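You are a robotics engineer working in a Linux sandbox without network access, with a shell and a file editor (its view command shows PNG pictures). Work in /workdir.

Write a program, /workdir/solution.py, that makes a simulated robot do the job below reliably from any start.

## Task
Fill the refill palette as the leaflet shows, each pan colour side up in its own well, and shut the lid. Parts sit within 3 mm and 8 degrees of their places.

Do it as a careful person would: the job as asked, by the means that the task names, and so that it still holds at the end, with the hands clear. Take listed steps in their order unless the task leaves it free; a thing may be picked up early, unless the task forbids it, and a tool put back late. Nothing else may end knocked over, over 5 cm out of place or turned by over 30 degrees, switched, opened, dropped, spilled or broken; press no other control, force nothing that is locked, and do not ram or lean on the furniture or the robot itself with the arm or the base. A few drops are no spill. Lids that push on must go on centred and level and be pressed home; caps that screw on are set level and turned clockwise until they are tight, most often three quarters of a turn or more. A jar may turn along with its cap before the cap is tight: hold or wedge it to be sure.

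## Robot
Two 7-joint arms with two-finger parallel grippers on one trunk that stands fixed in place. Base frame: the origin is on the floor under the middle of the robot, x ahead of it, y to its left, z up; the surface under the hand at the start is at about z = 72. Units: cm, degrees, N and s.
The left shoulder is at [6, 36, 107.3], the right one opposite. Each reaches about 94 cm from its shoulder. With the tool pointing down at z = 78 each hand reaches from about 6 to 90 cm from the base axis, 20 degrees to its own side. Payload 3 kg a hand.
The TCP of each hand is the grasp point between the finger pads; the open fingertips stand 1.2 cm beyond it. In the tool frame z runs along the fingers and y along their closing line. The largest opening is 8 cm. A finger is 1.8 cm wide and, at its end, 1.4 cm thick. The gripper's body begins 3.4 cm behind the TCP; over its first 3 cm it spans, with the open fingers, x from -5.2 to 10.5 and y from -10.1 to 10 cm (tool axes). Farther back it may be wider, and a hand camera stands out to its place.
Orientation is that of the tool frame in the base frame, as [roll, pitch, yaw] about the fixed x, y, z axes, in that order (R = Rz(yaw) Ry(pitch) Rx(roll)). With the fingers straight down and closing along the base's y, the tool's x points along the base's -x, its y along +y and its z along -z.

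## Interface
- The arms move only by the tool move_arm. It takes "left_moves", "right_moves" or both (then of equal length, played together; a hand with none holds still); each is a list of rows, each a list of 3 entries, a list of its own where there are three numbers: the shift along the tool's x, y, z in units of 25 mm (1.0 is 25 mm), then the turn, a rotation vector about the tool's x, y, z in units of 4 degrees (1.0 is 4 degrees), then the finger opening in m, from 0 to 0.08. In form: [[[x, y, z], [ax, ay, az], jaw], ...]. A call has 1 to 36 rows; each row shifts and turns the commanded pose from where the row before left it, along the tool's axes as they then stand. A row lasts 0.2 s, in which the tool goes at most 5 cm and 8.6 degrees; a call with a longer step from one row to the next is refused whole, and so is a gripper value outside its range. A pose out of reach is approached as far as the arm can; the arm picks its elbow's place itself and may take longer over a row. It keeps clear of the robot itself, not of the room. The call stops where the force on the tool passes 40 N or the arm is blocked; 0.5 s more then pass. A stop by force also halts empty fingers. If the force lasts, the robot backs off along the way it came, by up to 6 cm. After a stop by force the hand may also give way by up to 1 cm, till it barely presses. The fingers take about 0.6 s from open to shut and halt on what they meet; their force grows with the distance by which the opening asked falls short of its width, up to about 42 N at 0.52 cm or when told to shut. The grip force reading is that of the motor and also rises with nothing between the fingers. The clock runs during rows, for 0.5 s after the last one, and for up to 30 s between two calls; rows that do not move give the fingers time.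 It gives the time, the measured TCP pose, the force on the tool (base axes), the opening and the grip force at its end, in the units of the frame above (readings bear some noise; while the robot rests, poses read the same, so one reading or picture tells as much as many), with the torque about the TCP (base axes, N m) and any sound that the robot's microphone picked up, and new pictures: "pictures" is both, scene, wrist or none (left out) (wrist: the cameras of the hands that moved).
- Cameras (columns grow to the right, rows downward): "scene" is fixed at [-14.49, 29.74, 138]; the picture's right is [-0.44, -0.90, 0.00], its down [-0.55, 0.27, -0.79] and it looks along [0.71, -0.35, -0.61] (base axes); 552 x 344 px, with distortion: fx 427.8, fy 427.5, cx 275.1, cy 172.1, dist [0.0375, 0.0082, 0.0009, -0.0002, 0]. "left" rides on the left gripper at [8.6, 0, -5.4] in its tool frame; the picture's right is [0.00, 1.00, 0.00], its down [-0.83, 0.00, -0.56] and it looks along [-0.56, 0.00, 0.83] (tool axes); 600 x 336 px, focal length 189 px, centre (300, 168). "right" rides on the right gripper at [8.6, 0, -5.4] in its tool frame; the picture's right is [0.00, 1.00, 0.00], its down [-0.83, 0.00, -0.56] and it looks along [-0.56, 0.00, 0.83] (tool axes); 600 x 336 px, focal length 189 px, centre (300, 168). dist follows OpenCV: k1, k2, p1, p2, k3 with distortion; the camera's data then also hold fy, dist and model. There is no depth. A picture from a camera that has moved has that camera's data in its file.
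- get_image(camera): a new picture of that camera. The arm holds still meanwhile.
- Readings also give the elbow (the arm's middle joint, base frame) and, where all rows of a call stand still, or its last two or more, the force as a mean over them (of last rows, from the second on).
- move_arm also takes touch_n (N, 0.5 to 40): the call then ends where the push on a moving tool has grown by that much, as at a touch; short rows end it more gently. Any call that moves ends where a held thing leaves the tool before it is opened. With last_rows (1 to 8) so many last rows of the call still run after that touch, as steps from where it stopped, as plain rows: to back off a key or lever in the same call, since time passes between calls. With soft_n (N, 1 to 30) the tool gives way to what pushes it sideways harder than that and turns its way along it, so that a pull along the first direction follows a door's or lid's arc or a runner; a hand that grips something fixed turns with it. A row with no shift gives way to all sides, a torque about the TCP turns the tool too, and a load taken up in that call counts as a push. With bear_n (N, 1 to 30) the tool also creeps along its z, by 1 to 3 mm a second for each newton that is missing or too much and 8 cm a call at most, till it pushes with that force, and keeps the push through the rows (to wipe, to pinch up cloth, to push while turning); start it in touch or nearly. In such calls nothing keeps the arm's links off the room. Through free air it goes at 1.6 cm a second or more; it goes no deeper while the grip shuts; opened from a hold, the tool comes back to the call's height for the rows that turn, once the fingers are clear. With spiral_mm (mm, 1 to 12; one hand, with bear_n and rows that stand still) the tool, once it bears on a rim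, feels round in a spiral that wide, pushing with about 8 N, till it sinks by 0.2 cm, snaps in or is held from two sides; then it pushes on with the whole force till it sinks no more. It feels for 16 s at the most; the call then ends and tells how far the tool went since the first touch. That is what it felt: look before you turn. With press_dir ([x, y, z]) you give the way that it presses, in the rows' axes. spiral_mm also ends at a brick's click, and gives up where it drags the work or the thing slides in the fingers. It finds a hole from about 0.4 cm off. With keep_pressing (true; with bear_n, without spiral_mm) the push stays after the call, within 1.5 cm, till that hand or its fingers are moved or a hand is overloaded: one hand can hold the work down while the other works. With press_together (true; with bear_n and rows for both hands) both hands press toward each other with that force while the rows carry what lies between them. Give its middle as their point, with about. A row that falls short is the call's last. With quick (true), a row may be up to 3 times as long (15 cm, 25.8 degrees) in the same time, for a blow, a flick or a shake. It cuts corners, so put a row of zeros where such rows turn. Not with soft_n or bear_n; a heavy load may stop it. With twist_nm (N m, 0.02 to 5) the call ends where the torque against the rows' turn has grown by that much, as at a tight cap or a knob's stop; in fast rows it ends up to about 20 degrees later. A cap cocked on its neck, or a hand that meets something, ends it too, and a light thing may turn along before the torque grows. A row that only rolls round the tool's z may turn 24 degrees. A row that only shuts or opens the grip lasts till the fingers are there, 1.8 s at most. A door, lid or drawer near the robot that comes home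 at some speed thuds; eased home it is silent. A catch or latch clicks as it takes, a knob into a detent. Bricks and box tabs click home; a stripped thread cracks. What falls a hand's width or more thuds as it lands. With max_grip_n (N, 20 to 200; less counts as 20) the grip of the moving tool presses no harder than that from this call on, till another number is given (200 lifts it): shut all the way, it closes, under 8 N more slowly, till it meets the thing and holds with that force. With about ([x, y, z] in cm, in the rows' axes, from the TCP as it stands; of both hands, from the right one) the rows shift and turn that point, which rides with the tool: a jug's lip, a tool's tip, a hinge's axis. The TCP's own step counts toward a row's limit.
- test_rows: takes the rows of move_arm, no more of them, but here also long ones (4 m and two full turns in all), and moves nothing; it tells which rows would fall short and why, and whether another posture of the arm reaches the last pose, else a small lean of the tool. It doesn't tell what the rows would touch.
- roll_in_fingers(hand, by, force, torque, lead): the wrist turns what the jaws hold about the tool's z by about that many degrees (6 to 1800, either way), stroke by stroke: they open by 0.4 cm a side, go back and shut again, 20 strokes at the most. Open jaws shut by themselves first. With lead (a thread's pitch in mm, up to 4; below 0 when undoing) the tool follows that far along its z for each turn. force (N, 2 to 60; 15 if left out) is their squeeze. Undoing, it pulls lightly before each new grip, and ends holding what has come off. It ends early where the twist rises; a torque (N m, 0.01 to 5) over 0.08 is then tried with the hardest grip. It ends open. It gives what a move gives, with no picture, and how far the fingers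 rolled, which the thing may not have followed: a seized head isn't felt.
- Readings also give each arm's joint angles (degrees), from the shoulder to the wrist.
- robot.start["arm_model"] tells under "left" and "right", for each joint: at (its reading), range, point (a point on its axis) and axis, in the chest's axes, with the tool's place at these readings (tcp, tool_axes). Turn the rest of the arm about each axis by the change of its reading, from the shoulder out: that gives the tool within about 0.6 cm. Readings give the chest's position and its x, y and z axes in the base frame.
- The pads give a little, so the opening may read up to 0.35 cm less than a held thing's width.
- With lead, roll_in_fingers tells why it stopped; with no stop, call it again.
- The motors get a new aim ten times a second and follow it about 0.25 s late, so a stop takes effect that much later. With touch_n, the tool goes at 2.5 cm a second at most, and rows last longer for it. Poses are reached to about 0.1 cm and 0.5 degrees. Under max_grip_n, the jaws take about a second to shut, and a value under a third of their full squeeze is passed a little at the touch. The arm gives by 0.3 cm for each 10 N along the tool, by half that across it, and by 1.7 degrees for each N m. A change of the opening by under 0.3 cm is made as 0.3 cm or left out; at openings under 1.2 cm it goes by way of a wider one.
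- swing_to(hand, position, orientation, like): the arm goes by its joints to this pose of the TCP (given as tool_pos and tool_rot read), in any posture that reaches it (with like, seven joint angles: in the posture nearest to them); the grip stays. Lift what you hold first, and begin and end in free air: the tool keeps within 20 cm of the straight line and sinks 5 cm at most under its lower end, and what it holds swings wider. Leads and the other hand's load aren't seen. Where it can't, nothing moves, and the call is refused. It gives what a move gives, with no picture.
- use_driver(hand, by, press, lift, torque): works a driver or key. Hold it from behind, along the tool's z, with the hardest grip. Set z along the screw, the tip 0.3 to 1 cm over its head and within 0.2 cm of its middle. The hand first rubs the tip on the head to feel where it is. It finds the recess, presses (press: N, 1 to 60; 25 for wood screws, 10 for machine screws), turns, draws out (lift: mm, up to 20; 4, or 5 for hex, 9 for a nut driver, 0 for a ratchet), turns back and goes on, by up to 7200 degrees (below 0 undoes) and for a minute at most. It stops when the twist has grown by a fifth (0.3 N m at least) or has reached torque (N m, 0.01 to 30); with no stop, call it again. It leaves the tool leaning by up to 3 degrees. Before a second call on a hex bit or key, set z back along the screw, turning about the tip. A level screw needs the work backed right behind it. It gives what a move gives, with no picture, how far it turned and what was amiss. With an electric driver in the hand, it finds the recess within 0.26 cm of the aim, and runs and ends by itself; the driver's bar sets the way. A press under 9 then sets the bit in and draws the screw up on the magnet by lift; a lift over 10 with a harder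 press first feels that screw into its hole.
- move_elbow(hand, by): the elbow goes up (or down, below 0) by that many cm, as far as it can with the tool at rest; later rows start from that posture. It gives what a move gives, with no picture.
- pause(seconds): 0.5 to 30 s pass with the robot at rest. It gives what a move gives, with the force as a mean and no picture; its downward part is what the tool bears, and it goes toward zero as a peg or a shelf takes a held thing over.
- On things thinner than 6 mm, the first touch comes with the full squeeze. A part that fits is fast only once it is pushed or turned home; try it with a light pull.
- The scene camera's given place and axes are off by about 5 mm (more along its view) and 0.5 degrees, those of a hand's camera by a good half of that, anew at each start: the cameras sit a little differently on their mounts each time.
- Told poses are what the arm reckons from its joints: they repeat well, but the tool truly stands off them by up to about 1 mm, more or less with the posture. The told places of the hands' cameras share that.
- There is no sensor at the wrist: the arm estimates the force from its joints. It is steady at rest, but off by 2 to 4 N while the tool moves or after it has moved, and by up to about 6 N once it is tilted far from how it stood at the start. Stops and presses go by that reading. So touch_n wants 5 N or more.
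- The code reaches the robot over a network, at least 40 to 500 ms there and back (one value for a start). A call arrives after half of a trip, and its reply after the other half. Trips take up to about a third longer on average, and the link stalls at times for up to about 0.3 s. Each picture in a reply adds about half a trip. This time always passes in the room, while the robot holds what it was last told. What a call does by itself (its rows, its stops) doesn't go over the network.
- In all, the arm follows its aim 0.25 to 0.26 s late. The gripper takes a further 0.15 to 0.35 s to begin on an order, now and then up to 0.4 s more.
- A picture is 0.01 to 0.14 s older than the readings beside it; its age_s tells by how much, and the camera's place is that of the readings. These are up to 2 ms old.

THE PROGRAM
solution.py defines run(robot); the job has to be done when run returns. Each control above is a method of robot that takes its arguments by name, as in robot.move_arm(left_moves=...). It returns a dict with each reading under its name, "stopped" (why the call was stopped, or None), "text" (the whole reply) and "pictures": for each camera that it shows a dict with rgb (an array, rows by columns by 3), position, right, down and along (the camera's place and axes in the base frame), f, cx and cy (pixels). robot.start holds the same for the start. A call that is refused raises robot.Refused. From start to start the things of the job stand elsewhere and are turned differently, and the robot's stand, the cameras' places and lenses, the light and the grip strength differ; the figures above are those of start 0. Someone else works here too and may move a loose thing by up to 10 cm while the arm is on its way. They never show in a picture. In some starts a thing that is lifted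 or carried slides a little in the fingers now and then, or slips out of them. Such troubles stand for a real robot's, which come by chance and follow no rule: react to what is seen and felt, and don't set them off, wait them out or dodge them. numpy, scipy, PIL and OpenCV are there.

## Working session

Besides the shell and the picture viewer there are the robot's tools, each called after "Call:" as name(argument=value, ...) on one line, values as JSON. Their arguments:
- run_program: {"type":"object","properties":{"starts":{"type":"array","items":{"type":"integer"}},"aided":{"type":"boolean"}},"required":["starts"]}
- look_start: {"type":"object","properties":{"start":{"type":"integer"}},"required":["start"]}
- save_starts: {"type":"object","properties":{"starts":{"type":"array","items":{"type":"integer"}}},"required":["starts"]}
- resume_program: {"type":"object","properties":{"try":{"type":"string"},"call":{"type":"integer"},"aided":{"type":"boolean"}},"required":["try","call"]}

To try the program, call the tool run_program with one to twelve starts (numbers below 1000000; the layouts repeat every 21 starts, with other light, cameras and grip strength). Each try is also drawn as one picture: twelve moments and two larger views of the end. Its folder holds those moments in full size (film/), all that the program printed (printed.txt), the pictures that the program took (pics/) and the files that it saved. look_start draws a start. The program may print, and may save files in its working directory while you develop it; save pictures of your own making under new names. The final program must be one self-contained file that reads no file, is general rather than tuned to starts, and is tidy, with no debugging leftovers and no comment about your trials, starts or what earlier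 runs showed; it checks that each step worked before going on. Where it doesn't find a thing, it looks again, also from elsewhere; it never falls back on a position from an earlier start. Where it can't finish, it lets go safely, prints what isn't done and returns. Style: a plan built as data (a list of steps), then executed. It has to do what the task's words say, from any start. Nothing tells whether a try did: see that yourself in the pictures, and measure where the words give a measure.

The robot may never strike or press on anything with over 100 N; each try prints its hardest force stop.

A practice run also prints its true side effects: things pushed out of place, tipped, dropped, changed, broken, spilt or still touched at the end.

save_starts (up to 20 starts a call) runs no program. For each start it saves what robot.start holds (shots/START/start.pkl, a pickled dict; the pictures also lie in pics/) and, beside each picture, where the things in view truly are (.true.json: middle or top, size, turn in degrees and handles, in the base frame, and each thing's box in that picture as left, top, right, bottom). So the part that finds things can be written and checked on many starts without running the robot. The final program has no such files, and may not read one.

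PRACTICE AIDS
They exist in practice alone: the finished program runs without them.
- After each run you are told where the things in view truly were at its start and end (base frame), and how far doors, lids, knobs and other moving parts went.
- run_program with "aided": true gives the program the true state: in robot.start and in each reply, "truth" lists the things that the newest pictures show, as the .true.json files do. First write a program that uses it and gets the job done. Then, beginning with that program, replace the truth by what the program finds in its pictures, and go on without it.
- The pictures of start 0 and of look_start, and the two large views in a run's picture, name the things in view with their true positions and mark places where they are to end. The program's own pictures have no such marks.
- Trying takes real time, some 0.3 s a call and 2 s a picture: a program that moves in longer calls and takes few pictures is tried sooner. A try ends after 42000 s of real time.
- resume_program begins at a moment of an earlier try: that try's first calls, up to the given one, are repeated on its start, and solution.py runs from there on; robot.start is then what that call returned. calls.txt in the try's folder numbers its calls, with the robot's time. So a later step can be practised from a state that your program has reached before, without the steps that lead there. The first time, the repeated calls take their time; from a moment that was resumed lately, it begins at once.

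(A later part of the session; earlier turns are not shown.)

```bash
cd /workdir && cat src/p3.py src/p4.py src/p5.py
```

```text
# -------------------------------------------------------------- the arm's room
#
# A pose of a hand is (x, y, z, heading, tilt): the TCP, the heading of the side
# that bears the camera, and how far that side is raised.


def tool_axes(poses):
    poses = np.asarray(poses, float)
    return turned("z", poses[..., 3]) @ np.diag([1.0, -1, -1]) @ turned("y", poses[..., 4])


def rods(*parts):
    """Balls (x, y, z, radius) along rods that are given as (end, end, radius)."""
    balls = []
    for a, b, radius in parts:
        count = int(np.ceil(np.linalg.norm(np.subtract(b, a)) / max(radius, 0.9))) + 1
        balls += [(*point, radius) for point in np.linspace(a, b, count)]
    return np.array(balls)


HAND_BALLS = rods(
    ((0, -8.2, -5.5), (0, 8.2, -5.5), 2.1), ((0, -8.2, -8.2), (0, 8.2, -8.2), 2.1),
    *[((x, y, -4.3), (x, y, -9.4), 1.0) for x in (-1.2, 1.2) for y in (-9.3, 9.3)],
    *[((-4.6, -1.2, z), (-4.6, 1.2, z), 0.65) for z in (-4.8, -6.0, -7.2)],
    ((2, 0, -7), (8, 0, -6.6), 1.3), ((9.4, -0.4, -6.3), (9.4, 0.4, -6.3), 1.9),
    ((0, 0, -13), (0, 0, -23), 4.7), ((-3, 3, -13.2), (-4.4, 4.4, -13.2), 2.9))
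FINGER_BALLS = rods(*[((x, y, 0.85), (x, y, -0.8), 0.35) for x in (-0.55, 0.55) for y in (0.35, 1.1)],
                    ((0, 1.0, -1.4), (0, 1.7, -3.0), 1.0))


class Arm:
    """What an arm reaches and where its links are, with the elbow up."""

    def __init__(self, name, start):
        model = start["arm_model"][name]
        joints = np.array(model["point"], float)
        self.name = name
        self.side = 1 if name == "left" else -1
        self.shoulder = joints[0] + start["chest position"]
        self.upper, self.lower, _ = np.linalg.norm(joints[[3, 4, 6]] - joints[[0, 3, 4]], axis=1)
        across = np.cross(model["axis"][5], model["axis"][6])
        self.offset = abs((joints[6] - joints[4]) @ across)
        self.stem = abs((model["tcp"] - joints[4]) @ model["axis"][6])
        self.crook = np.arccos(abs(unit(joints[4] - joints[3]) @ model["axis"][4]))
        self.roll_range = model["range"][6]
        self.rest = np.array([34.0, self.side * 35.0, 114.0, 180.0, 0.0])
        self.mishaps = []   # poses that did not work out

    def misgivings(self, poses):
        """An extra cost for poses like those that did not work out."""
        return sum(8.0 * (effort(poses, mishap) < HOVER + 1.5) for mishap in self.mishaps)

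    def links(self, poses, axes):
        """Balls along the wrist and the forearm, and by how many degrees (or the like) each pose is within reach."""
        down = axes[..., 2]
        knuckle = poses[:, :3] - self.stem * down
        level = unit((knuckle - self.shoulder) * [1, 1, 0])
        forearm = unit(level + [0, 0, -0.3])
        for _ in range(4):
            aim = forearm + 0.25 * level + [0, 0, 0.12]
            outward = unit(aim - (aim * down).sum(-1, keepdims=True) * down)
            wrist = knuckle - self.offset * outward
            span = np.linalg.norm(wrist - self.shoulder, axis=-1, keepdims=True)
            line = (wrist - self.shoulder) / span
            bend = self.crook + np.arccos(np.clip(
                (self.lower ** 2 + span ** 2 - self.upper ** 2) / (2 * self.lower * span), -1, 1))
            forearm = line * np.cos(bend) - unit([0, 0, 1] - line * line[:, 2:]) * np.sin(bend)
        expected = poses[:, 3] - 180 - np.degrees(np.arctan2(level[:, 1], level[:, 0]))
        roll = np.degrees(np.arctan2(-(outward * axes[..., 1]).sum(-1), -(outward * axes[..., 0]).sum(-1)))
        roll = self.side * (expected + wrap(roll - expected))
        pitch = np.degrees(np.arctan2((forearm * outward).sum(-1), (forearm * down).sum(-1)))
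        slack = np.min([roll - self.roll_range[0] - 10, self.roll_range[1] - 10 - roll, pitch, 160 - pitch,
                        (self.upper + self.lower - 0.5 - span[:, 0]) * 8, (span[:, 0] - 27) * 4,
                        ((outward * level).sum(-1) - 0.3) * 100], 0)
        centres = []
        for twist in np.radians([-20, 0, 20]):   # the elbow may stand a little to one side
            out = outward * np.cos(twist) + np.cross(outward, down) * np.sin(twist)
            wrist, bulge = knuckle - self.offset * out, np.cross(out, down)
            centres += [wrist + k * bulge for k in (0, 4, 8)] + [wrist + 4 * out]
            centres += [wrist - k * forearm + max(0, 7 - k / 4) * bulge for k in (6, 12, 18, 24, 30)]
        self.expected_roll = roll  #DBG
        return np.stack(centres, 1), 5.2, slack

    def check(self, poses, boxes, opening, load=(), least=0.0):
        """For each pose the clearance to the boxes and the joints' slack; with less than `least` it is out of reach."""
        poses = np.atleast_2d(poses)
        fingers = FINGER_BALLS + [0, opening / 2, 0, -0.35]   # the camera guides the fingers closely
        balls = np.vstack([HAND_BALLS, fingers, fingers * [1, -1, 1, 1], np.reshape(load, (-1, 4))])
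        axes = tool_axes(poses)
        links, thickness, slack = self.links(poses, axes)
        centres = np.concatenate([poses[:, None, :3] + balls[:, :3] @ axes.transpose(0, 2, 1), links], 1)
        radii = np.r_[balls[:, 3], np.full(links.shape[1], thickness)]
        low, high = (centres - radii[:, None]).min(1), (centres + radii[:, None]).max(1)
        body = np.r_[:len(HAND_BALLS), len(balls):len(radii)]
        room = np.minimum((centres[:, body, 2] - radii[body]).min(1) - TABLE, 5.0)
        for box in boxes:
            extent = np.abs(box.axes) @ box.half + 5.0
            near = (slack > least) & (low < box.middle + extent).all(1) & (high > box.middle - extent).all(1)
            if near.any():
                room[near] = np.minimum(room[near], (box.distance(centres[near]) - radii).min(1))
        return np.where(slack > least, room, -np.inf), slack


def effort(a, b):
    """How far it is from pose to pose, with turns counted as the hand's ends feel them."""
    change = np.asarray(b) - a
    return np.linalg.norm(change[..., :3], axis=-1) + 0.2 * np.linalg.norm(change[..., 3:], axis=-1)


def between(a, b, step):
    return np.linspace(a, b, int(np.ceil(effort(a, b) / step)) + 1)


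def find_way(room, start, goal, carry_height=None):
    """Poses that lead from start to goal, with `room(poses)` left all along; None if there are none.

    With a carry height, the way keeps to it where it can, so that what slips out has no far way to fall.
    """
    dice = np.random.default_rng(0)
    ends = np.array([start, goal], float)
    end_room = np.maximum(room(ends), -3.0) - 0.25

    def passable(a, b, margin):
        """Only close to an end that is itself in a tight place may the way be as tight."""
        poses = between(a, b, 1.2)
        return (room(poses) > np.minimum((end_room + 0.08 * effort(poses[:, None], ends)).min(1), margin)).all()

    for count, margin in ((0, 1.5), (240, 1.5), (500, 0.7)):
        nodes = ends[dice.integers(2, size=count)]
        share = dice.random((count, 1))
        mixed = dice.random(count) < 0.5
        nodes[mixed] = (ends[0] + share * (ends[1] - ends[0]))[mixed]
        nodes[:, :2] += dice.normal(size=(count, 2)) * dice.choice([0, 4, 10, 18], (count, 1))
        nodes[:, 2] = np.minimum(nodes[:, 2] + dice.choice([0, 0, 0, 3, 8, 16, 24], count), 116)
        nodes[:, 3] += dice.normal(size=count) * dice.choice([0, 0, 40], count)
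        nodes = np.vstack([ends, nodes[room(nodes) > margin + 0.3]] if count else [ends])
        cost = effort(nodes[:, None], nodes[None]) + 4.0
        if carry_height is not None:
            rise = np.maximum(nodes[:, 2] - carry_height, 0)
            cost *= 1 + (rise[:, None] + rise[None]) / 6
        clear = set()
        for _ in range(500):
            previous = dijkstra(cost, indices=1, return_predecessors=True)[1]
            if previous[0] < 0:
                break
            way = [0]
            while way[-1] != 1:
                way.append(previous[way[-1]])
            for i, j in zip(way, way[1:]):
                if (i, j) not in clear and not passable(nodes[i], nodes[j], margin):
                    cost[i, j] = cost[j, i] = 0
                    break
                clear.add((i, j))
            else:
                return list(nodes[way[1:]])
    return None

# ---------------------------------------------------------------------- grasps

HOVER = 3.7        # height of a carried part's hand over its grasp
BITE = 0.42        # how far the fingers reach down a part that goes into a well
FETCH_BITE = 0.72  # the same for a part that is only moved on the table
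ROOM = 0.55        # the least clearance at a grasp


@dataclass(frozen=True)
class Grip:
    """How the fingers sit on a part."""
    tilt: float
    shift: float    # of the TCP toward the camera's side
    bite: float

    def poses(self, tops, headings):
        """The hand's poses on a part whose top's middle is at `tops`."""
        tops, heading = np.broadcast_arrays(np.asarray(tops, float)[..., :3], np.asarray(headings, float)[..., None])
        heading, tilt = heading[..., 0], np.radians(self.tilt)
        tcp = tops + turned("z", heading) @ [self.shift, 0, 1.2 * np.cos(tilt) + 0.9 * abs(np.sin(tilt)) - self.bite]
        return np.concatenate([tcp, heading[..., None], np.full_like(heading, self.tilt)[..., None]], -1)

    def load(self, shape):
        """Balls, in the tool's frame, around a part that is held like this."""
        x, y = np.subtract(shape.half, 0.4)
        balls = rods(*[((-x, side * y, -0.5), (x, side * y, -0.5), 0.5) for side in (-1, 1)])
        pose = self.poses(np.zeros(3), 0)
        return np.c_[(balls[:, :3] - pose[:3]) @ tool_axes(pose), balls[:, 3]]


@dataclass
class Move:
    """One way to take a part and bring it somewhere."""
    cost: float
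    hand: Arm
    grip: Grip
    skew: float       # of the jaws against the part's sides
    source: np.ndarray
    target: np.ndarray


@dataclass
class Hold:
    """A part in the fingers."""
    well: Well
    move: Move
    spot: np.ndarray    # relative to the hand


SEATING_GRIPS = [Grip(tilt, shift, BITE) for tilt, shift in (
    (0, 0), (0, 0.4), (-4, 0.4), (-8, 0.4), (-6, 0), (6, 0), (12, 0))]
FETCH_GRIPS = [Grip(tilt, 0, FETCH_BITE) for tilt in (0, -10, -18, 10, 20, 28, 35, 42, 50, 58)]


def raised(poses, by=HOVER):
    return poses + np.array([0, 0, by, 0, 0])


def headings_on(period, yaw):
    """All headings that differ from the yaw by whole periods; without a period, every 15 degrees."""
    period = period or 15.0
    return np.arange(yaw % period - 180, 420, period)


def opening_for(shape, skew=0.0):
    """How wide the jaws come down around a part."""
    skew = np.radians(abs(skew))
    return 2 * (shape.half[1] * np.cos(skew) + min(shape.half[0], 1.3) * np.sin(skew)) + 1.1


def grasp_costs(arm, poses, boxes, opening):
    """What speaks against coming straight down to each pose; infinite where it cannot be done."""
    room, slack = arm.check(poses, boxes, opening)
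    for lift in (HOVER / 2, HOVER):
        usable = room > ROOM
        if usable.any():
            above = arm.check(raised(poses[usable], lift), boxes, opening)
            room[usable], slack[usable] = np.minimum((room[usable], slack[usable]), above)
    costs = 6 / np.clip(room, ROOM, 2.5) + np.maximum(15 - slack, 0) / 4
    return np.where(room > ROOM, costs + arm.misgivings(poses), np.inf)

# ------------------------------------------------------------------- the hands


class Trouble(Exception):
    """A step did not go as planned."""


class Slipped(Trouble):
    """The part has left the fingers."""


class Hand(Arm):
    """One arm of the robot, with its gripper and its camera."""

    def __init__(self, name, robot):
        super().__init__(name, robot.start)
        self.robot = robot
        self.mount = np.zeros(6)
        self.calibrated = False
        self.jaw = 8.0
        self.hold = None
        self.note(robot.start)

    def note(self, reading):
        self.reading = reading
        self.axes = Rotation.from_euler("xyz", reading[f"{self.name}_tool_rot"], degrees=True).as_matrix()
        self.width = reading[f"{self.name}_width"]
        tcp = np.array(reading[f"{self.name}_tool_pos"], float)
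        outward = np.degrees(np.arctan2(*(tcp - self.shoulder)[1::-1]))
        about = 180 + outward + self.side * reading[f"{self.name}_joint angles"][6]
        heading = np.degrees(np.arctan2(self.axes[0, 1], -self.axes[1, 1]))
        self.pose = np.array([*tcp, about + wrap(heading - about), np.degrees(np.arcsin(self.axes[2, 0]))])

    def play(self, poses, **options):
        """Go through poses that lie one row apart. Returns why the arm stopped, if it did."""
        tcps = np.vstack([self.pose, *poses])[:, :3]
        axes = np.concatenate([self.axes[None], tool_axes(poses)])
        shifts = np.einsum("nij,ni->nj", axes[:-1], np.diff(tcps, axis=0)) / 2.5
        turns = Rotation.from_matrix(axes[:-1].transpose(0, 2, 1) @ axes[1:]).as_rotvec(degrees=True) / 4
        rows = [[shift, turn, self.jaw / 100] for shift, turn in zip(shifts.tolist(), turns.tolist())]
        for first in range(0, len(rows), 36):
            self.note(self.robot.move_arm(**{f"{self.name}_moves": rows[first:first + 36]}, **options))
            if self.reading["stopped"]:
                break
        log('play', self.name, len(rows), self.pose, 'err', self.pose - poses[-1], self.width, self.reading[self.name + '_wrist_force'], self.reading['stopped'], 't', self.reading['time_s'], 'sw', self.swivel(), 'twist', self.links(self.pose[None], self.axes[None]) and self.reading[self.name + '_joint angles'][6] - self.expected_roll[0], [l for l in self.reading['text'].splitlines() if 'sound' in l or 'hear' in l] or '')  #DBG
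        return self.reading["stopped"]

    def straight(self, goal, step=1.0, **options):
        return self.play(np.vstack([between(self.pose, goal, step)[1:-1], goal]), **options)

    def expect_free(self, stopped):
        if self.hold and (self.width < 0.4 or "left the tool" in (stopped or "")):
            raise Slipped("the part slipped out")
        if stopped:
            raise Trouble(f"the {self.name} hand was stopped: {stopped}")

    def settle(self, goal, tolerance):
        """Take out what friction in the joints has left over."""
        for _ in range(4):
            if effort(self.pose, goal) < tolerance:
                break
            self.expect_free(self.straight(goal))

    def travel(self, goal, boxes, opening=None):
        """Go to a pose around the boxes, slowly where they are near."""
        widest = self.width if opening is None else max(self.width, opening)
        load = self.hold.move.grip.load(self.hold.well.shape) if self.hold else ()
        least = min(self.check([self.pose, goal], [], widest)[1].min() - 2, 0)

        def room(poses):
            return self.check(poses, boxes, widest, load, least)[0]

        way = find_way(room, self.pose, goal, min(self.pose[2], goal[2]) if self.hold else None)
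        if way is None:
            self.mishaps.append(goal)
            raise Trouble(f"the {self.name} hand finds no way")
        log('way', np.array(way).round(1).tolist())  #DBG
        poses = []
        for a, b in zip([self.pose] + way, way):
            fine = between(a, b, 0.2)
            pace = np.clip(1.5 * ndimage.minimum_filter1d(room(fine), 41), 1.0, 3.0 if self.hold else 4.2)
            rows = np.maximum(effort(a, b) / pace, np.abs(b - a)[3:].sum() / 7.5)
            clock = np.r_[0, np.cumsum(rows[1:] / (len(fine) - 1))] if len(fine) > 1 else np.zeros(1)
            shares = np.interp(np.linspace(0, clock[-1], int(clock[-1]) + 2), clock, np.linspace(0, 1, len(fine)))
            poses += [a + share * (b - a) for share in shares[1:]] + [b]
        if opening is not None:
            self.jaw = opening
        self.expect_free(self.play(np.array(poses)))
        if abs(self.swivel()) > 15:
            log('swivel', self.swivel())  #DBG
            self.note(self.robot.move_elbow(hand=self.name, by=15))
            log('swivel now', self.swivel(), self.pose - goal, self.reading['stopped'], self.reading['time_s'])  #DBG
        self.settle(goal, 0.5)
        if effort(self.pose, goal) > 1.0:
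            self.mishaps.append(goal)
            raise Trouble(f"the {self.name} hand fell short")

    def swivel(self):
        """How far the elbow has swung out of the upright plane through the shoulder and the wrist."""
        joints = np.radians(self.reading[f"{self.name}_joint angles"])
        down = self.axes[:, 2]
        outward = self.axes @ turned("z", self.side * np.degrees(joints[6])) @ [-1, 0, 0]
        line = unit(self.pose[:3] - self.stem * down - self.offset * outward - self.shoulder)
        elbow = np.array(self.reading[f"{self.name}_elbow"]) - self.shoulder
        up = unit([0, 0, 1] - line * line[2])
        return np.degrees(np.arctan2(self.side * np.cross(up, line) @ elbow, up @ elbow))

    def set_jaws(self, opening):
        """Open or shut the fingers and wait for them; 0 grips gently."""
        self.jaw = opening
        for _ in range(3):
            before = self.width
            self.note(self.robot.move_arm(**{f"{self.name}_moves": [[[0, 0, 0], [0, 0, 0], opening / 100]] * 4},
                                          max_grip_n=20))
            log('jaws', opening, self.width, self.reading[self.name + '_grasp_force'], self.reading['stopped'], self.pose)  #DBG
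            if abs(self.width - opening) < 0.15 or abs(self.width - before) < 0.03:
                break

    def look(self, spare=0.0):
        """A new view; `spare` uncovers that much more between the fingers."""
        picture = self.robot.get_image(camera=self.name)["pictures"][self.name]
        return View(picture, self.width + spare, self.mount)

    def from_world(self, spot):
        """A level thing's spot relative to the hand."""
        return np.r_[(spot[:3] - self.pose[:3]) @ self.axes, spot[3] - self.pose[3]]

    def to_world(self, held):
        return np.r_[self.pose[:3] + self.axes @ held[:3], held[3] + self.pose[3]]


def looking(target, headings, tilt, distance):
    """Poses whose camera has the target at that distance, in the free part of its picture."""
    poses = np.array([(0, 0, 0, heading, tilt) for heading in headings], float)
    poses[:, :3] = target[:3] - tool_axes(poses) @ (CAMERA + distance * unit(CAMERA_AXES @ [0, -0.15, 1]))
    return poses
```

```bash
cd /workdir && cat src/p6.py src/p7.py
```

```text
# --------------------------------------------------------------------- the job

# Where the left hand takes its first pictures, above everything on the table.
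SURVEY = np.array([(38, 20, 102, 180, 20), (38, -4, 102, 180, 20), (56, -4, 102, 160, 20), (58, 16, 102, 100, 15),
                   (72, 26, 102, 10, 32), (82, 6, 102, -15, 32), (76, -12, 102, -30, 32)], float)
WORK_MIDDLE, WORK_HALF = np.array([58.0, 8.0]), np.array([38.0, 44.0])
TIPPED = 55.0    # the lid's angle while parts are fetched from behind it
LEVEL = np.eye(3)
ORIGIN = np.zeros(3)
ARM_MOUNT = Box.spanning(ORIGIN, LEVEL, (-10, -55, 60), (19, 55, 74.5))
UNSEEN = Box.spanning(ORIGIN, LEVEL, (20, -80, TABLE), (130, 80, 98.5))


class Job:
    def __init__(self, robot):
        self.robot = robot
        self.hands = [Hand("left", robot), Hand("right", robot)]
        self.active = self.hands[0]
        self.palette = self.lid = self.light = self.leaflet = None
        self.lid_open = 0.0
        self.clutter = []
        self.loose = {}      # well -> spot of its part
        self.seated = set()
        self.safe_places = []   # places that are known to be on the table

    # ------------------------------------------------------------ moving about

    def part_box(self, well, spot):
        return Box.standing(spot, well.shape.half)

    def well_spot(self, well, palette=None):
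        """Where the top of a seated part is."""
        palette = self.palette if palette is None else palette
        return spot_in(palette, well.place, palette[2] + well.shape.height)

    def tray_boxes(self):
        return [Box.standing(at_height(self.palette, FLOOR + 1.0 if self.seated else DECK), TRAY)]

    def obstacles(self, hand, but=None, lid=None, tray=True):
        """All that a hand has to keep clear of, `but` one well's part."""
        other = -hand.side
        boxes = [ARM_MOUNT, Box.spanning(ORIGIN, LEVEL, (0, other * 35 - 12, 112), (42, other * 35 + 12, 150))]
        if self.lid is None:
            return boxes + [UNSEEN]
        boxes += self.clutter + [self.part_box(well, spot) for well, spot in self.loose.items() if well is not but]
        if lid is not False:
            boxes += lid_boxes(self.palette, self.lid if lid is None else lid)
        return boxes + self.upright() + (self.tray_boxes() if tray else [])

    def go(self, hand, pose, opening=None, but=None):
        if hand is not self.active:
            self.active.travel(self.active.rest, self.obstacles(self.active), 8.0)
            self.active = hand
        hand.travel(pose, self.obstacles(hand, but), opening)

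    def raise_hands(self):
        for hand in sorted(self.hands, key=lambda hand: hand.pose[0]):
            hand.expect_free(hand.straight(np.r_[hand.pose[:2], max(hand.pose[2], 110), hand.pose[3:]], 3.0))
            hand.travel(hand.rest, [UNSEEN], 8.0)

    # ----------------------------------------------------------------- looking

    def vantages(self, hand, target, distances, tilts=(0, 15, 30)):
        """Free poses from which a hand's camera sees the target past the lid, the nearest first."""
        headings = np.arange(-120, 420, 15)
        poses = np.vstack([looking(target, headings, tilt, distance) for distance in distances for tilt in tilts])
        room, slack = hand.check(poses, self.obstacles(hand), 8.0)
        cameras = poses[:, :3] + tool_axes(poses) @ CAMERA
        sight = lid_box(self.palette, self.lid).distance(np.linspace(target[:3], cameras, 40)[3:]).min(0)
        return poses[(room > 2.2) & (slack > 5) & (sight > 1.0) & (poses[:, 2] > TABLE + 5)]

    def calibrate_hand(self, hand, views=()):
        """Find how a hand's camera sits, from near views of the palette at headings far apart."""
        views = list(views)
        poses = self.vantages(hand, self.palette, (16, 19, 23, 28), (0, 15))
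        if len(poses):
            low, high = poses[:, 3].min(), poses[:, 3].max()
            spare = max(high - low - 200, 0) / 2
            wanted = sorted(np.linspace(low + spare, high - spare, 4), reverse=hand.pose[3] > (low + high) / 2)
            for heading in wanted:
                self.go(hand, poses[np.argmin(np.abs(poses[:, 3] - heading) / 3 + poses[:, 2])], 8.0)
                views.append(hand.look())
        result = calibrate(views, self.palette, hand.mount, self.seated)
        log('calibrate', hand.name, result)  #DBG
        if result is None:
            raise Trouble("the palette's chips do not show")
        self.palette, hand.mount = result
        hand.calibrated = True
        return views

    def upright(self):
        """The leaflet, as a list of boxes."""
        return [] if self.leaflet is None else [leaflet_box(self.leaflet, 20.0)]

    def sight_parts(self, views, middle, half, shapes=(SQUARE, ROUND, STICK)):
        """Finds on the table; what only shows through the lid's pane counts for less."""
        finds = []
        for lid, discount in (([lid_box(self.palette, self.lid)], 0), (lid_boxes(self.palette, self.lid)[1:], 0.15)):
            clear = [view.without(self.upright() + lid) for view in views]
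            finds += [replace(find, score=find.score - discount)
                      for find in search_parts(clear, middle, half, self.light, TABLE, shapes)]
        solid = self.upright() + self.tray_boxes() + [ARM_MOUNT]
        return [find for find in finds if min(box.distance(find.spot[:3]) for box in solid) > 0.4]

    def note_lid(self, views):
        lid = find_lid(views, self.palette, self.light)
        if lid is None:
            raise Trouble("the lid is not to be seen")
        self.lid, self.lid_open = lid, max(lid, self.lid_open)

    def take_stock(self, views):
        """Work out from these views where the lid, the leaflet, the loose parts and other things stand."""
        self.light = tray_light(views, self.palette)
        self.note_lid(views)
        self.leaflet = find_leaflet([view.without(lid_boxes(self.palette, self.lid)[1:]) for view in views],
                                    self.light, self.palette)
        found = assign_parts(self.sight_parts(views, WORK_MIDDLE, WORK_HALF),
                             [well for well in WELLS if well not in self.seated])
        self.loose = {well: find.spot for well, find in found.items()}
        flat = self.tray_boxes() + [self.part_box(well, spot) for well, spot in self.loose.items()]
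        known = flat + self.upright() + [lid_box(self.palette, self.lid)]
        self.clutter = find_clutter([view.without(known) for view in views], self.light, flat)
        self.safe_places += [spot[:2] for spot in self.loose.values()]
        log('found', self.palette, self.lid, self.leaflet, len(self.clutter), {w.name[:3]: (f.spot.round(1).tolist(), round(f.score, 2), round(f.mismatch(w.colour), 2)) for w, f in found.items()})  #DBG

    def survey(self):
        """Find the palette, its lid, the parts and what else stands on the table."""
        hand = self.hands[0]
        views = []
        for pose in SURVEY:
            self.go(hand, pose, 8.0)
            views.append(hand.look())
        palette, fit = spot_palette(views, WORK_MIDDLE, WORK_HALF - 12, range(0, 360, 3), self.seated)
        log('survey', palette, fit)  #DBG
        if fit < 0.5:
            raise Trouble("the palette is not to be seen")
        self.palette = spot_palette(views, palette, (1, 1), palette[3] + np.arange(-2, 2.1, 0.5), self.seated)[0]
        self.take_stock(views)
        for spot in sorted(self.loose.values(), key=lambda spot: -apart(spot, hand.shoulder)):
            if apart(spot, hand.shoulder) > 70 and all(apart(spot, view.position) > 17 for view in views):
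                outward = unit(spot[:2] - hand.shoulder[:2])
                pose = np.r_[hand.shoulder[:2] + 86 * outward, 102, bearing(outward), 32]
                if hand.check(pose, self.obstacles(hand), 8.0)[0] > 2:
                    self.go(hand, pose)
                    views.append(hand.look())
        if not hand.calibrated:
            views = self.calibrate_hand(hand, views)
        keep('survey', views)  #DBG
        self.take_stock(views)

    # ---------------------------------------------------------- choosing moves

    def picks(self, well, spot, hand, grip, skew=0.0, lid=None):
        """The poses at which a hand can take a part from a spot, and their costs."""
        poses = grip.poses(spot, headings_on(well.shape.period, spot[3] + skew))
        costs = grasp_costs(hand, poses, self.obstacles(hand, well, lid), opening_for(well.shape, skew))
        return poses[np.isfinite(costs)], costs[np.isfinite(costs)]

    def seatings(self, well, lid=None):
        """The ways to set a part into its well; the fingers come down on the sides where its neighbours leave room."""
        spot, moves = self.well_spot(well), []
        headings = headings_on(180, spot[3] + (0 if well.shape is STICK else 90))
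        for hand in self.hands:
            for rank, grip in enumerate(SEATING_GRIPS):
                poses = grip.poses(spot, headings)
                costs = grasp_costs(hand, poses, self.obstacles(hand, well, lid, tray=False), opening_for(well.shape))
                moves += [Move(cost + 0.8 * rank + 4 * (hand is not self.active), hand, grip, 0.0, None, pose)
                          for pose, cost in zip(poses, costs) if np.isfinite(cost)]
        return sorted(moves, key=lambda move: move.cost)

    def direct_move(self, well, spot, seatings, lid=None):
        """The best way to take a part from a spot straight to its well; None if there is none."""
        best = None
        for seating in seatings:
            if best is not None and seating.cost + 2.4 > best.cost:
                break
            for pose, cost in zip(*self.picks(well, spot, seating.hand, seating.grip, lid=lid)):
                cost += seating.cost + abs(pose[3] - seating.target[3]) / 60
                if best is None or cost < best.cost:
                    best = replace(seating, cost=cost, source=pose)
        return best

    def fetchings(self, well, lid=None):
        """The ways to take a part from where it lies, whatever the hand's lean, the best first."""
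        skews = {SQUARE: (0, -8, 8, 45), ROUND: (0,), STICK: (0, -12, 12)}[well.shape]
        return sorted((Move(cost + abs(grip.tilt) / 12 + abs(skew) ** 0.5 / 2, hand, grip, skew, pose, None)
                       for hand in self.hands for grip in FETCH_GRIPS for skew in skews
                       for pose, cost in zip(*self.picks(well, self.loose[well], hand, grip, skew, lid))),
                      key=lambda move: move.cost)

    def free_places(self, well):
        """Places on the table with room for a part and the fingers, the nearest to that part first."""
        corners = to_world(self.palette, TRAY * [(1, 1), (1, -1), (-1, 1), (-1, -1)])[:, :2]
        sides = ConvexHull(np.vstack([self.safe_places, corners])).equations
        places = grid(WORK_HALF, 2.0).reshape(-1, 2) + WORK_MIDDLE
        places = places[(places @ sides[:, :2].T + sides[:, 2]).max(1) < -1.0]
        places = np.c_[places, np.full(len(places), TABLE + well.shape.height)]
        room = np.min([box.distance(places) for box in self.obstacles(self.active, well)], 0)
        places = places[room > max(well.shape.half[0] + 1.0, 3.6)]
        return places[np.argsort(np.linalg.norm(places - self.loose[well][:3], axis=1))]

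    def staging_move(self, well, lid):
        """The best way to move an awkward part to a place from which it can go into its well."""
        seatings, places, best = self.seatings(well, lid), self.free_places(well), None
        for fetching in self.fetchings(well)[:4]:
            hand, grip = fetching.hand, fetching.grip
            turns = np.array([0, -20, 20, -40, 40, -70, 70])
            poses = grip.poses(places[:, None], fetching.source[3] + turns).reshape(-1, 5)
            costs = grasp_costs(hand, poses, self.obstacles(hand, well), opening_for(well.shape, fetching.skew))
            costs += fetching.cost + effort(fetching.source, poses) / 6 + apart_all(poses, self.palette) / 8
            for k in np.argsort(costs)[:240:6]:
                if not costs[k] + 5 < (np.inf if best is None else best.cost):
                    break
                spot = np.r_[places[k // len(turns)], poses[k, 3] - (45 if fetching.skew == 45 else 0)]
                onward = self.direct_move(well, spot, seatings, lid)
                if onward and (best is None or costs[k] + onward.cost - seatings[0].cost + 2.6 < best.cost):
                    best = replace(fetching, cost=costs[k] + onward.cost - seatings[0].cost + 2.6, target=poses[k])
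        return best

    # ---------------------------------------------------------- handling parts

    def sight_part(self, view, well, half):
        """A part's spot, if this view shows it within `half` of where it was."""
        others = [spot for other, spot in self.loose.items() if other is not well]
        finds = [find for find in self.sight_parts([view], self.loose[well], (half, half), (well.shape,))
                 if all(apart(find.spot, spot) > 2.5 for spot in others)]
        find = assign_parts(finds, [well]).get(well)
        log('sight', well.name, find and (find.spot, round(find.score, 2), round(find.mismatch(well.colour), 2), find.colour))  #DBG
        return None if find is None else find.spot

    def find_again(self, well):
        """Look for a part that is not where it was: first from above that place, then everywhere."""
        hand = self.active
        poses = self.vantages(hand, self.loose[well], (20, 25))
        if len(poses):
            self.go(hand, poses[effort(hand.pose, poses).argmin()], 8.0)
            spot = self.sight_part(hand.look(), well, 14)
            if spot is not None:
                self.loose[well] = spot
                return
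        self.survey()

    def take(self, well, move):
        """Look at a part from close by, grip it and lift it."""
        hand, shape, expected = move.hand, well.shape, self.loose[well]
        opening = opening_for(shape, move.skew)
        if not hand.calibrated:
            self.calibrate_hand(hand)
        self.go(hand, raised(move.source), opening)
        view = hand.look()
        spot = self.sight_part(view, well, 2.5)
        spot = None if spot is None else fit_part(view, shape, spot)
        if spot is None:
            self.find_again(well)
            raise Trouble("it was not where it had been")
        self.loose[well] = spot
        pose = move.grip.poses(spot, move.source[3] + wrap(spot[3] - expected[3], shape.period))
        if apart(spot, expected) > 1.2 or np.isinf(grasp_costs(hand, pose[None], self.obstacles(hand, well), opening)):
            raise Trouble("it lay otherwise than it had seemed")
        hand.expect_free(hand.straight(raised(pose, 1.0)))
        hand.settle(raised(pose, 1.0), 0.12)
        if hand.straight(pose, 0.3, touch_n=8):
            hand.mishaps.append(pose)
            raise Trouble("the fingers met something")
        hand.set_jaws(0.0)
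        width = 2 * shape.half[1] * (1.38 if move.skew == 45 else 1)
        if abs(hand.width - width + 0.08) > 0.3:
            hand.mishaps.append(pose)
            hand.set_jaws(opening)
            raise Trouble("the fingers did not get it squarely")
        log('held', hand.from_world(spot), hand.pose - pose)  #DBG
        hand.hold = Hold(well, move, hand.from_world(spot) * [1, 0, 1, 0] - [0, 0, 0, 45 * (move.skew == 45)])
        if move.grip.bite == BITE:
            self.sight_held(hand, 0.2)
        hand.expect_free(hand.straight(raised(pose)))

    def sight_held(self, hand, reach):
        """Measure how a part sits in the fingers. Returns the view, less that part."""
        view, shape = hand.look(1.2), hand.hold.well.shape
        seen = fit_part(view, shape, hand.to_world(hand.hold.spot), reach)
        if seen is not None:
            log('held now', hand.from_world(seen), hand.from_world(seen) - hand.hold.spot)  #DBG
            hand.hold.spot = hand.from_world(seen)
        part = hand.to_world(hand.hold.spot)
        return view.without([Box.spanning(part[:3], turned("z", part[3]),
                                          (*-np.array(shape.half), -shape.height), (*shape.half, 0))])

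    def let_go(self, hand, opening):
        hand.hold = None
        hand.set_jaws(opening)
        hand.straight(raised(hand.pose))

    def set_down(self, hand, pose):
        """Put the held part on the table."""
        well, skew = hand.hold.well, hand.hold.move.skew
        self.go(hand, raised(pose), but=well)
        hand.expect_free(hand.straight(raised(pose, 0.7)))
        hand.straight(raised(pose, -0.1), 0.2, touch_n=6)
        self.loose[well] = at_height(hand.to_world(hand.hold.spot), TABLE + well.shape.height)
        self.let_go(hand, opening_for(well.shape, skew))

    def stage(self, well, move):
        """Move a part to a handier place on the table."""
        log('STAGE', well.name, move.hand.name, move.grip, move.skew, move.source, move.target, move.cost)  #DBG
        self.take(well, move)
        self.set_down(move.hand, move.target)

    def sits(self, view, well):
        """Whether this view shows a part of the well's colour down in the well."""
        top = self.well_spot(well)
        seen = fit_part(view, well.shape, top)
        log('sits', well.name, seen is not None and (to_local(top, seen), seen[3] - top[3]))  #DBG
        return seen is not None and apart(seen, top) < 0.3

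    def seat(self, well, move):
        """Take a part to its well and set it in."""
        log('SEAT', well.name, move.hand.name, move.grip, move.source, move.target, move.cost)  #DBG
        hand, shape = move.hand, well.shape
        self.take(well, move)
        self.go(hand, raised(move.target), but=well)
        view = self.sight_held(hand, 0.6)
        palette = fit_palette(view, self.palette, [w for w in WELLS if w not in self.seated], well)
        if palette is None:
            self.find_palette_again([view])
            raise Trouble("the palette is not where it was")
        self.palette = at_height(palette, FLOOR)
        top, held = self.well_spot(well, palette), hand.hold.spot
        pose = np.r_[0, 0, 0, hand.pose[3] + wrap(top[3] - hand.to_world(held)[3], shape.period), hand.pose[4]]
        pose[:3] = top[:3] - tool_axes(pose) @ held[:3]
        for x, y in ((0, 0), (0.12, 0), (-0.12, 0), (0, 0.12), (0, -0.12), (0.24, 0), (-0.24, 0)):
            aim = pose + np.r_[turned("z", pose[3]) @ (x, y, 0), 0, 0]
            hand.expect_free(hand.straight(raised(aim, 0.8)))
            hand.settle(raised(aim, 0.8), 0.08)
            hand.straight(raised(aim, -0.25), 0.2, touch_n=6)
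            log('down', hand.pose - aim, (x, y))  #DBG
            if hand.pose[2] < aim[2] + 0.2:
                break
            hand.straight(raised(hand.pose, 0.4))
        else:
            raise Trouble("it does not go into its well")
        self.let_go(hand, 2 * shape.half[1] + 0.3 + 0.5 * (shape is STICK))
        del self.loose[well]
        self.seated.add(well)
        self.sits(hand.look(), well)

    def fill(self, well):
        """Bring one part into its well, by way of another place if need be."""
        if well not in self.loose:
            self.survey()
            raise Trouble("it was not to be seen")
        for _ in range(4):
            if self.lid < self.lid_open - 2:
                self.swing_lid(self.lid_open)
            move = self.direct_move(well, self.loose[well], self.seatings(well))
            if move is not None:
                return self.seat(well, move)
            if self.hindered(well):
                self.clear_behind_lid()
                continue
            move = self.staging_move(well, self.lid)
            if move is None:
                break
            self.stage(well, move)
        raise Trouble("no hand can get at it")
```

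```bash
cd /workdir && cat src/p8.py; cat dev0.py sub.py lg t4.py t6.py
```

```text
    # ----------------------------------------------------------------- the lid

    def look_at_palette(self, count):
        """Views of the whole palette, from headings that lie apart."""
        hand, views = self.active, []
        poses = self.vantages(hand, self.palette, (20, 24, 28), (0, 15))
        for _ in range(count):
            if len(poses):
                pose = poses[np.argmin(effort(hand.pose, poses) + poses[:, 2])]
                self.go(hand, pose, 8.0)
                views.append(hand.look())
                poses = poses[np.abs(poses[:, 3] - pose[3]) > 50]
        return views

    def find_palette_again(self, views, reach=12):
        turns = np.arange(-3 * reach, 3 * reach + 1, 2)
        palette, fit = spot_palette(views, self.palette, (reach, reach), self.palette[3] + turns, self.seated)
        log('palette again', palette, palette - self.palette, fit)  #DBG
        if fit < 0.5:
            raise Trouble("the palette is not to be seen")
        if apart(palette, self.palette) > 0.4 or abs(palette[3] - self.palette[3]) > 2:
            self.palette = palette

    def push_lid(self, angle):
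        """Lead the lid to an angle with the shut fingertips, which then still touch it."""
        angles = np.linspace(self.lid + np.sign(self.lid - angle) * 7, angle, int(abs(self.lid - angle) / 3) + 4)
        options = []
        for hand in self.hands:
            boxes = self.obstacles(hand, lid=False, tray=False)
            for heading in headings_on(0, self.palette[3]):
                poses = lid_pushes(self.palette, angles, heading)
                start = grasp_costs(hand, poses[:1], self.obstacles(hand), 0.0)[0]
                cost = max(start, grasp_costs(hand, poses[::4], boxes, 0.0).max()) + 3 * (hand is not self.active)
                options.append((cost + abs(wrap(heading - self.palette[3] - 90, 180)) / 30, hand, poses))
        cost, hand, poses = min(options, key=lambda option: option[0])
        log('PUSH', self.lid, angle, hand.name, cost, poses[0], poses[-1])  #DBG
        if np.isinf(cost):
            raise Trouble("no hand can get at the lid")
        self.go(hand, raised(poses[0]), 0.0)
        hand.set_jaws(0.0)
        hand.expect_free(hand.straight(poses[0]))
        hand.play(poses[1:], touch_n=15)
        self.lid = angle
        return hand, poses

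    def leave_lid(self, hand, away):
        """Take the fingers off the lid and see how it stands."""
        hand.straight(hand.pose + away)
        hand.straight(raised(hand.pose, HOVER + 1))
        views = self.look_at_palette(2)
        self.find_palette_again(views, 4)
        self.note_lid(views)
        log('lid now', self.lid)  #DBG

    def swing_lid(self, angle):
        hand, poses = self.push_lid(angle)
        self.leave_lid(hand, np.r_[unit(poses[-2, :2] - poses[-1, :2]), 0, 0, 0])
        if abs(self.lid - angle) > 6:
            raise Trouble("the lid did not follow")

    def hindered(self, well):
        """Whether a part is much easier to get at with the lid tipped forward."""
        costs = [min([move.cost for move in self.fetchings(well, lid)], default=99) for lid in (self.lid_open, TIPPED)]
        return costs[0] > costs[1] + 4

    def clear_behind_lid(self):
        """Tip the lid forward and fetch out the parts that it keeps the hands from."""
        wells = [well for well, spot in self.loose.items()
                 if to_local(self.palette, spot)[1] > 0 and not self.direct_move(well, spot, self.seatings(well))
                 and self.hindered(well)]
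        self.swing_lid(TIPPED)
        for well in wells:
            move = self.staging_move(well, self.lid_open)
            if move is not None:
                self.stage(well, move)

    def shut_lid(self):
        """Ease the lid down and press it home."""
        hand, poses = self.push_lid(0.0)
        for force in (15, 30):
            hand.straight(raised(poses[-1], -1.2), 0.1, touch_n=force)
            log(hand.reading['text'][-300:])  #DBG
        self.leave_lid(hand, np.zeros(5))
        if self.lid > 3:
            raise Trouble("the lid did not stay shut")

    # -------------------------------------------------------- checks and mishaps

    def inspect(self):
        """See that every part lies in its well."""
        views = self.look_at_palette(2)
        self.find_palette_again(views)
        for well in WELLS:
            for view in views:
                self.sits(view, well)

    def recover(self):
        """Get the working hand free and empty, so that a step can begin anew."""
        hand = self.active
        if hand.pose[2] < TABLE + HOVER + 1:
            hand.straight(raised(hand.pose, HOVER - 0.5))
        if hand.hold and hand.width < 0.4:
            well, hand.hold = hand.hold.well, None
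            self.loose[well] = at_height(hand.pose, TABLE + well.shape.height)
            self.find_again(well)
        elif hand.hold:
            self.set_down(hand, hand.hold.move.source)

    def withdraw(self):
        self.go(self.active, self.active.rest, 8.0)


# -------------------------------------------------------------------- the plan


@dataclass(frozen=True)
class Step:
    aim: str
    action: object
    arguments: tuple = ()
    tries: int = 4
    needs_all: bool = False    # it only makes sense once all steps before it are done


PLAN = [
    Step("raise the hands", Job.raise_hands),
    Step("find the palette and its parts", Job.survey, needs_all=True),
    *[Step(f"set the {well.name} into its well", Job.fill, (well,), tries=8) for well in WELLS],
    Step("check the wells", Job.inspect, needs_all=True),
    Step("shut the lid", Job.shut_lid, needs_all=True),
    Step("take the hands away", Job.withdraw),
]


def attempt(job, step):
    """Work at a step until it holds. Returns None, or what kept it from being done."""
    reason = None
    for _ in range(step.tries):
        try:
            if reason:
                job.recover()
            step.action(job, *step.arguments)
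            return None
        except (Trouble, job.robot.Refused) as trouble:
            reason = str(trouble)
            log('TROUBLE', step.aim, reason)  #DBG
    return reason


def run(robot):
    job = Job(robot)
    keep('job', job)  #DBG
    undone = []
    for step in PLAN:
        reason = "an earlier step is not done" if undone and step.needs_all else attempt(job, step)
        if reason:
            undone.append(f"Not done: {step.aim} ({reason}).")
    print("\n".join(undone) or "The palette is filled and its lid is shut.")
import sys,pickle,time,os
from build import core
exec(compile(core+open('/workdir/devtail.py').read(),'core','exec'))
from vis0 import survey,load
np.set_printoptions(suppress=True,linewidth=200,precision=2)
TR=pickle.load(open('/workdir/v/truth.pkl','rb'))
def views_of(S,tags,mount=np.zeros(6)): return [View(S[t],S[t]['reading'][S[t]['cam']+'_width'],mount) for t in tags]
SV=['s0','s1','s2','s3','s4','s5']
def save(name,im): cv2.imwrite('/workdir/v/'+name+'.png',np.nan_to_num(im).clip(0,255).astype('u1')[:,:,::-1])
def tile(ims,n):
    ims=list(ims)
    while len(ims)%n: ims.append(ims[0]*0)
    return np.vstack([np.hstack(ims[i:i+n]) for i in range(0,len(ims),n)])
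def drawbox(im,v,b,col):
    c=b.corners(); p=v.project(c)
    for i in range(8):
        for j in (1,2,4):
            if not i&j and ((c[[i,i|j]]-v.position)@v.axes[:,2]>1).all(): cv2.line(im,tuple((p[i]*8).astype(int).tolist()),tuple((p[i|j]*8).astype(int).tolist()),col,1,cv2.LINE_AA,3)
import glob,json
from PIL import Image
def record(run):
    """start, calls with pictures restored"""
    st,calls=pickle.load(open(f'/workdir/runs/{run}/rec.pkl','rb'))
    files=sorted(f for f in glob.glob(f'/workdir/runs/{run}/pics/*.png') if not os.path.basename(f).startswith('000')); files.sort(key=lambda f:int(os.path.basename(f).split('_')[0]))
    i=0
    for n,kw,o in calls:
        for c,p in (o.get('pictures') or {}).items():
            p['rgb']=np.array(Image.open(files[i]).convert('RGB')); p['file']=files[i]; i+=1
    return st,calls
class Replay:
    class Refused(Exception): pass
    def __init__(s,run): s.start,s.calls=record(run); s.i=0
    def __getattr__(s,n):
        def call(**kw):
            m,k,o=s.calls[s.i]; assert m==n,(s.i,m,n); s.i+=1; return o
        return call
def fk(model,q):
    P=np.array(model['point'],float); A=np.array(model['axis'],float); tcp=np.array(model['tcp'],float)
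    for i in range(7):
        R=Rotation.from_rotvec(A[i]*(q[i]-model['at'][i]),degrees=True).as_matrix()
        P[i+1:]=(P[i+1:]-P[i])@R.T+P[i]; A[i+1:]=A[i+1:]@R.T; tcp=R@(tcp-P[i])+P[i]
    return P,A,tcp
def world_job(w,run='009_start5'):
    class R: start=pickle.load(open(f'/workdir/runs/{run}/rec.pkl','rb'))[0]
    job=Job(R); job.palette=w['palette']; job.lid=w['lid']; job.leaflet=w['leaflet']; job.light=w['light']
    job.clutter=[Box(*b) for b in w['clutter']]; job.loose={x:w['loose'][x.name] for x in WELLS if x.name in w['loose']}
    job.safe_places=[s[:2] for s in job.loose.values()]
    return job
def topview(job,k=5,extra=()):
    im=np.full((110*k,100*k,3),255,'u1')
    def px(p): return np.stack([(p[...,0]-15)*k,(55-p[...,1])*k],-1)
    def box(b,col,fill=False):
        h=cv2.convexHull((px(b.corners())*8).astype(np.int32))
        cv2.polylines(im,[h],True,col,1,cv2.LINE_AA,3)
    for b in sorted(job.clutter,key=lambda b:b.corners()[:,2].max()):
        h=(b.corners()[:,2].max()-72)/18; box(b,(int(255*h),0,int(255*(1-h))))
    for b in job.upright()+job.tray_boxes(): box(b,(120,120,120))
    box(lid_box(job.palette,job.lid),(0,160,0))
    for w,s in job.loose.items():
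        h=cv2.convexHull((px(job.part_box(w,s).corners())*8).astype(np.int32)); cv2.fillConvexPoly(im,h,w.colour,cv2.LINE_AA,3); box(job.part_box(w,s),(0,0,0))
    for a in job.hands: cv2.circle(im,tuple(px(a.shoulder).astype(int).tolist()),80*k,(200,200,0),1)
    return im
def why(job,hand,pose,boxes,opening):
    pose=np.atleast_2d(pose); fingers=FINGER_BALLS+[0,opening/2,0,-0.35]
    balls=np.vstack([HAND_BALLS,fingers,fingers*[1,-1,1,1]]); axes=tool_axes(pose)
    links,th,slack=hand.links(pose,axes)
    c=np.concatenate([pose[:,None,:3]+balls[:,:3]@axes.transpose(0,2,1),links],1)[0]; r=np.r_[balls[:,3],np.full(links.shape[1],th)]
    d=np.array([b.distance(c)-r for b in boxes]); i,j=np.unravel_index(d.argmin(),d.shape)
    return 'slack %.0f room %.2f box %s half %s ball %s'%(slack[0],d[i,j],boxes[i].middle.round(0),boxes[i].half.round(1),balls[j].round(1) if j<len(balls) else 'link%d'%(j-len(balls)))
WN={w.name.split()[0]:w for w in WELLS}
import re,functools
@functools.lru_cache(4)
def rec(run):
    st,calls=pickle.load(open(f'/workdir/runs/{run}/rec.pkl','rb'))
    files=sorted(f for f in glob.glob(f'/workdir/runs/{run}/pics/*.png') if not os.path.basename(f).startswith('000')); files.sort(key=lambda f:int(os.path.basename(f).split('_')[0]))
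    i=0
    for n,kw,o in calls:
        for c,p in (o.get('pictures') or {}).items(): p['file']=files[i]; i+=1
    S=pickle.load(open(f'/workdir/runs/{run}/states.pkl','rb'))
    return st,calls,S
def pic(run,call,spare=0.0,mount=None):
    """view taken by call number `call` as the log counts"""
    st,calls,S=rec(run); n,kw,o=calls[call-1]; cam=kw['camera']; p=dict(o['pictures'][cam]); p['rgb']=np.array(Image.open(p['file']).convert('RGB'))
    prev=next(c[2] for c in calls[call-1::-1] if cam+'_width' in c[2])
    if mount is None:
        later=[k for k in S if k>=call]; mount=S[min(later) if later else max(S)][1]['mounts'][cam=='right']
    v=View(p,prev[cam+'_width']+spare,mount); v.cam=cam; v.reading=prev; return v
def rect(v,spot,half=2.4,step=0.02,mask=False):
    w=copy.copy(v)
    if not mask: w.shown=np.ones_like(v.shown)
    return np.nan_to_num(w.colours(to_world(np.asarray(spot,float),grid(np.broadcast_to(half,2),step)))).clip(0,255)[::-1].copy()
def mark(im,half,circ=False,step=0.02,col=(0,255,0)):
    for p in outline(half,circ)[0][::2]: cv2.circle(im,(int(round(im.shape[1]//2+p[0]/step)),int(round(im.shape[0]//2-p[1]/step))),1,col,-1)
    return im
def fits(run):
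    out=[]
    for l in open(f'/workdir/runs/{run}/log.txt'):
        m=re.match(r'\[(\d+)\] fit (\w+) \[(.*?)\] \[(.*?)\] (\S+) (\S+) (\S+)',l)
        if m: out.append((int(m[1]),{'square':SQUARE,'round':ROUND,'stick':STICK}[m[2]],np.array(m[3].split(),float),float(m[6]),float(m[7])))
    return out
def sub(f,*pairs):
    f='/workdir/src/'+f+'.py'; p=open(f).read()
    for a,b in pairs:
        assert p.count(a)==1,(f,a,p.count(a)); p=p.replace(a,b)
    open(f,'w').write(p)
#!/bin/bash
# lg RUN FROM TO [pattern] : log lines by call number, trimmed
awk -v a=$2 -v b=$3 '{n=substr($1,2)+0; if(n>=a&&n<=b)print}' /workdir/runs/$1/log.txt | grep -E "${4:-.}" | sed -E 's/\[[-0-9., ]+\] sw/sw/; s/None t/t/; s/ +/ /g; s/\[ /[/g; s/ \]/]/g; s/stopped in row ([0-9]+) \([a-z ]+\): the force on the tool changed[^;]*;[^t]*the commanded pose is now the measured one/TOUCH\1/; s/; the commanded pose is now the measured one//; s/array//g; s/Grip\(tilt=(-?[0-9]+), shift=([0-9.]+), bite=([0-9.]+)\)/G\1,\2/' | cut -c1-${W:-190}
from dev0 import *
W=pickle.load(open('v/worlds3.pkl','rb'))
for k in map(int,sys.argv[1:]):
    job=world_job(W[k]); t=time.time(); line=[]
    for well in WELLS:
        if well not in job.loose: continue
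        s=job.seatings(well); m=job.direct_move(well,job.loose[well],s)
        tag=well.name[:4]
        if not s: line.append(tag+':NOSEAT')
        elif m: line.append(m.hand.name[0]+('%d'%m.grip.tilt if m.grip.tilt else '')+('s' if m.grip.shift else '')); job.active=m.hand
        else:
            f=job.fetchings(well); loc=to_local(job.palette,job.loose[well])[:2].round(0)
            if f:
                m=job.staging_move(well,job.lid)
                line.append('[%s%s F%s t%d k%d]'%(tag,loc,m.hand.name[0],m.grip.tilt,m.skew) if m else '[%s NOSTAGE]'%tag)
            else:
                ok=[(a,[(g.hand.name[0],g.grip.tilt,g.skew) for g in job.fetchings(well,a)[:1]]) for a in (90,75,60,30)]
                line.append('<%s%s %s>'%(tag,loc,next((o for o in ok if o[1]),'NONE')))
        del job.loose[well]; job.seated.add(well)
    print(k,' '.join(line),'%.0fs'%(time.time()-t),flush=True)
from dev0 import *
def chain(model,q):
    """batch FK: q (n,7) -> points, axes, tcp, tool axes"""
    n=len(q); P=np.tile(np.array(model['point'],float),(n,1,1)); A=np.tile(unit(np.array(model['axis'],float)),(n,1,1)); t=np.tile(np.array(model['tcp'],float),(n,1))
    P=np.concatenate([P,t[:,None]],1)
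    for i in range(7):
        R=Rotation.from_rotvec(A[:,i]*(q[:,i]-model['at'][i])[:,None],degrees=True).as_matrix().transpose(0,2,1)
        P[:,i+1:]=(P[:,i+1:]-P[:,i:i+1])@R+P[:,i:i+1]; A[:,i+1:]=A[:,i+1:]@R
    return P,A
def jac(P,A): return np.concatenate([np.cross(A,P[:,7:]-P[:,:7])/100,A],2).transpose(0,2,1)
def swiv(P,side):
    line=unit(P[:,4]-P[:,0]); up=unit([0,0,1]-line*line[:,2:]); e=P[:,3]-P[:,0]
    return np.degrees(np.arctan2(side*(np.cross(up,line)*e).sum(1),(up*e).sum(1)))
DATA={'left':[],'right':[]}; M={}
for f in sorted(glob.glob('runs/0*/rec.pkl')):
    st,calls=pickle.load(open(f,'rb')); prev=st; M=st['arm_model']
    for n,kw,o in calls:
        if n=='get_image': continue
        if n=='move_arm' and not o['stopped']:
            h='left' if 'left_moves' in kw else 'right'; rows=kw[h+'_moves']
            if len(rows)>=6:
                R=Rotation.from_euler('xyz',prev[h+'_tool_rot'],degrees=True); tw=[]
                for s,r,j in rows:
                    tw.append(np.r_[R.apply(s)*0.025,R.apply(np.radians(np.array(r)*4))]); R=R*Rotation.from_rotvec(np.array(r)*4,degrees=True)
                T=np.zeros((36,6)); T[:len(tw)]=tw
                if np.abs(T).sum()>0.15: DATA[h].append((prev[h+'_joint angles'],T,len(rows),o[h+'_joint angles']))
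        prev=o
DD={h:[np.array(x,float) for x in zip(*d)] for h,d in DATA.items()}
def emu(h,W,k,rest,sub=2):
    q,T,n,q1=DD[h]; q=q.copy()
    for r in range(36):
        on=n>r
        if not on.any(): break
        for _ in range(sub):
            J=jac(*chain(M[h],q[on])); Jw=J*W; G=Jw.transpose(0,2,1)@np.linalg.inv(Jw@J.transpose(0,2,1)+1e-6*np.eye(6))
            z=k*(rest-q[on])/sub
            q[on]+=np.degrees((G@T[on,r][...,None])[...,0])/sub+z-(G@(J@z[...,None]))[...,0]
    s=1 if h=='left' else -1
    return swiv(chain(M[h],q)[0],s)-swiv(chain(M[h],q1)[0],s), swiv(chain(M[h],q1)[0],s)-swiv(chain(M[h],DD[h][0])[0],s)
if __name__=='__main__':
    for h in DD:
        e,d=emu(h,np.ones(7),0,np.zeros(7)); print(h,len(e),'drift',np.percentile(abs(d),[50,90,100]),'plain pinv err',np.percentile(abs(e),[50,90,100]))
    def res(x): return np.r_[np.concatenate([emu(h,np.exp(np.r_[0,x[:6]]),x[6]/100,np.array([0,x[7]*30,0,130+x[8]*30,0,60+x[9]*30,0]),1)[0] for h in DD]),x*0.3]
    f=least_squares(res,np.zeros(10),loss='soft_l1',max_nfev=12,diff_step=None); print(np.exp(f.x[:6]),f.x[6:],np.percentile(abs(f.fun),[50,90,99,100]))
```

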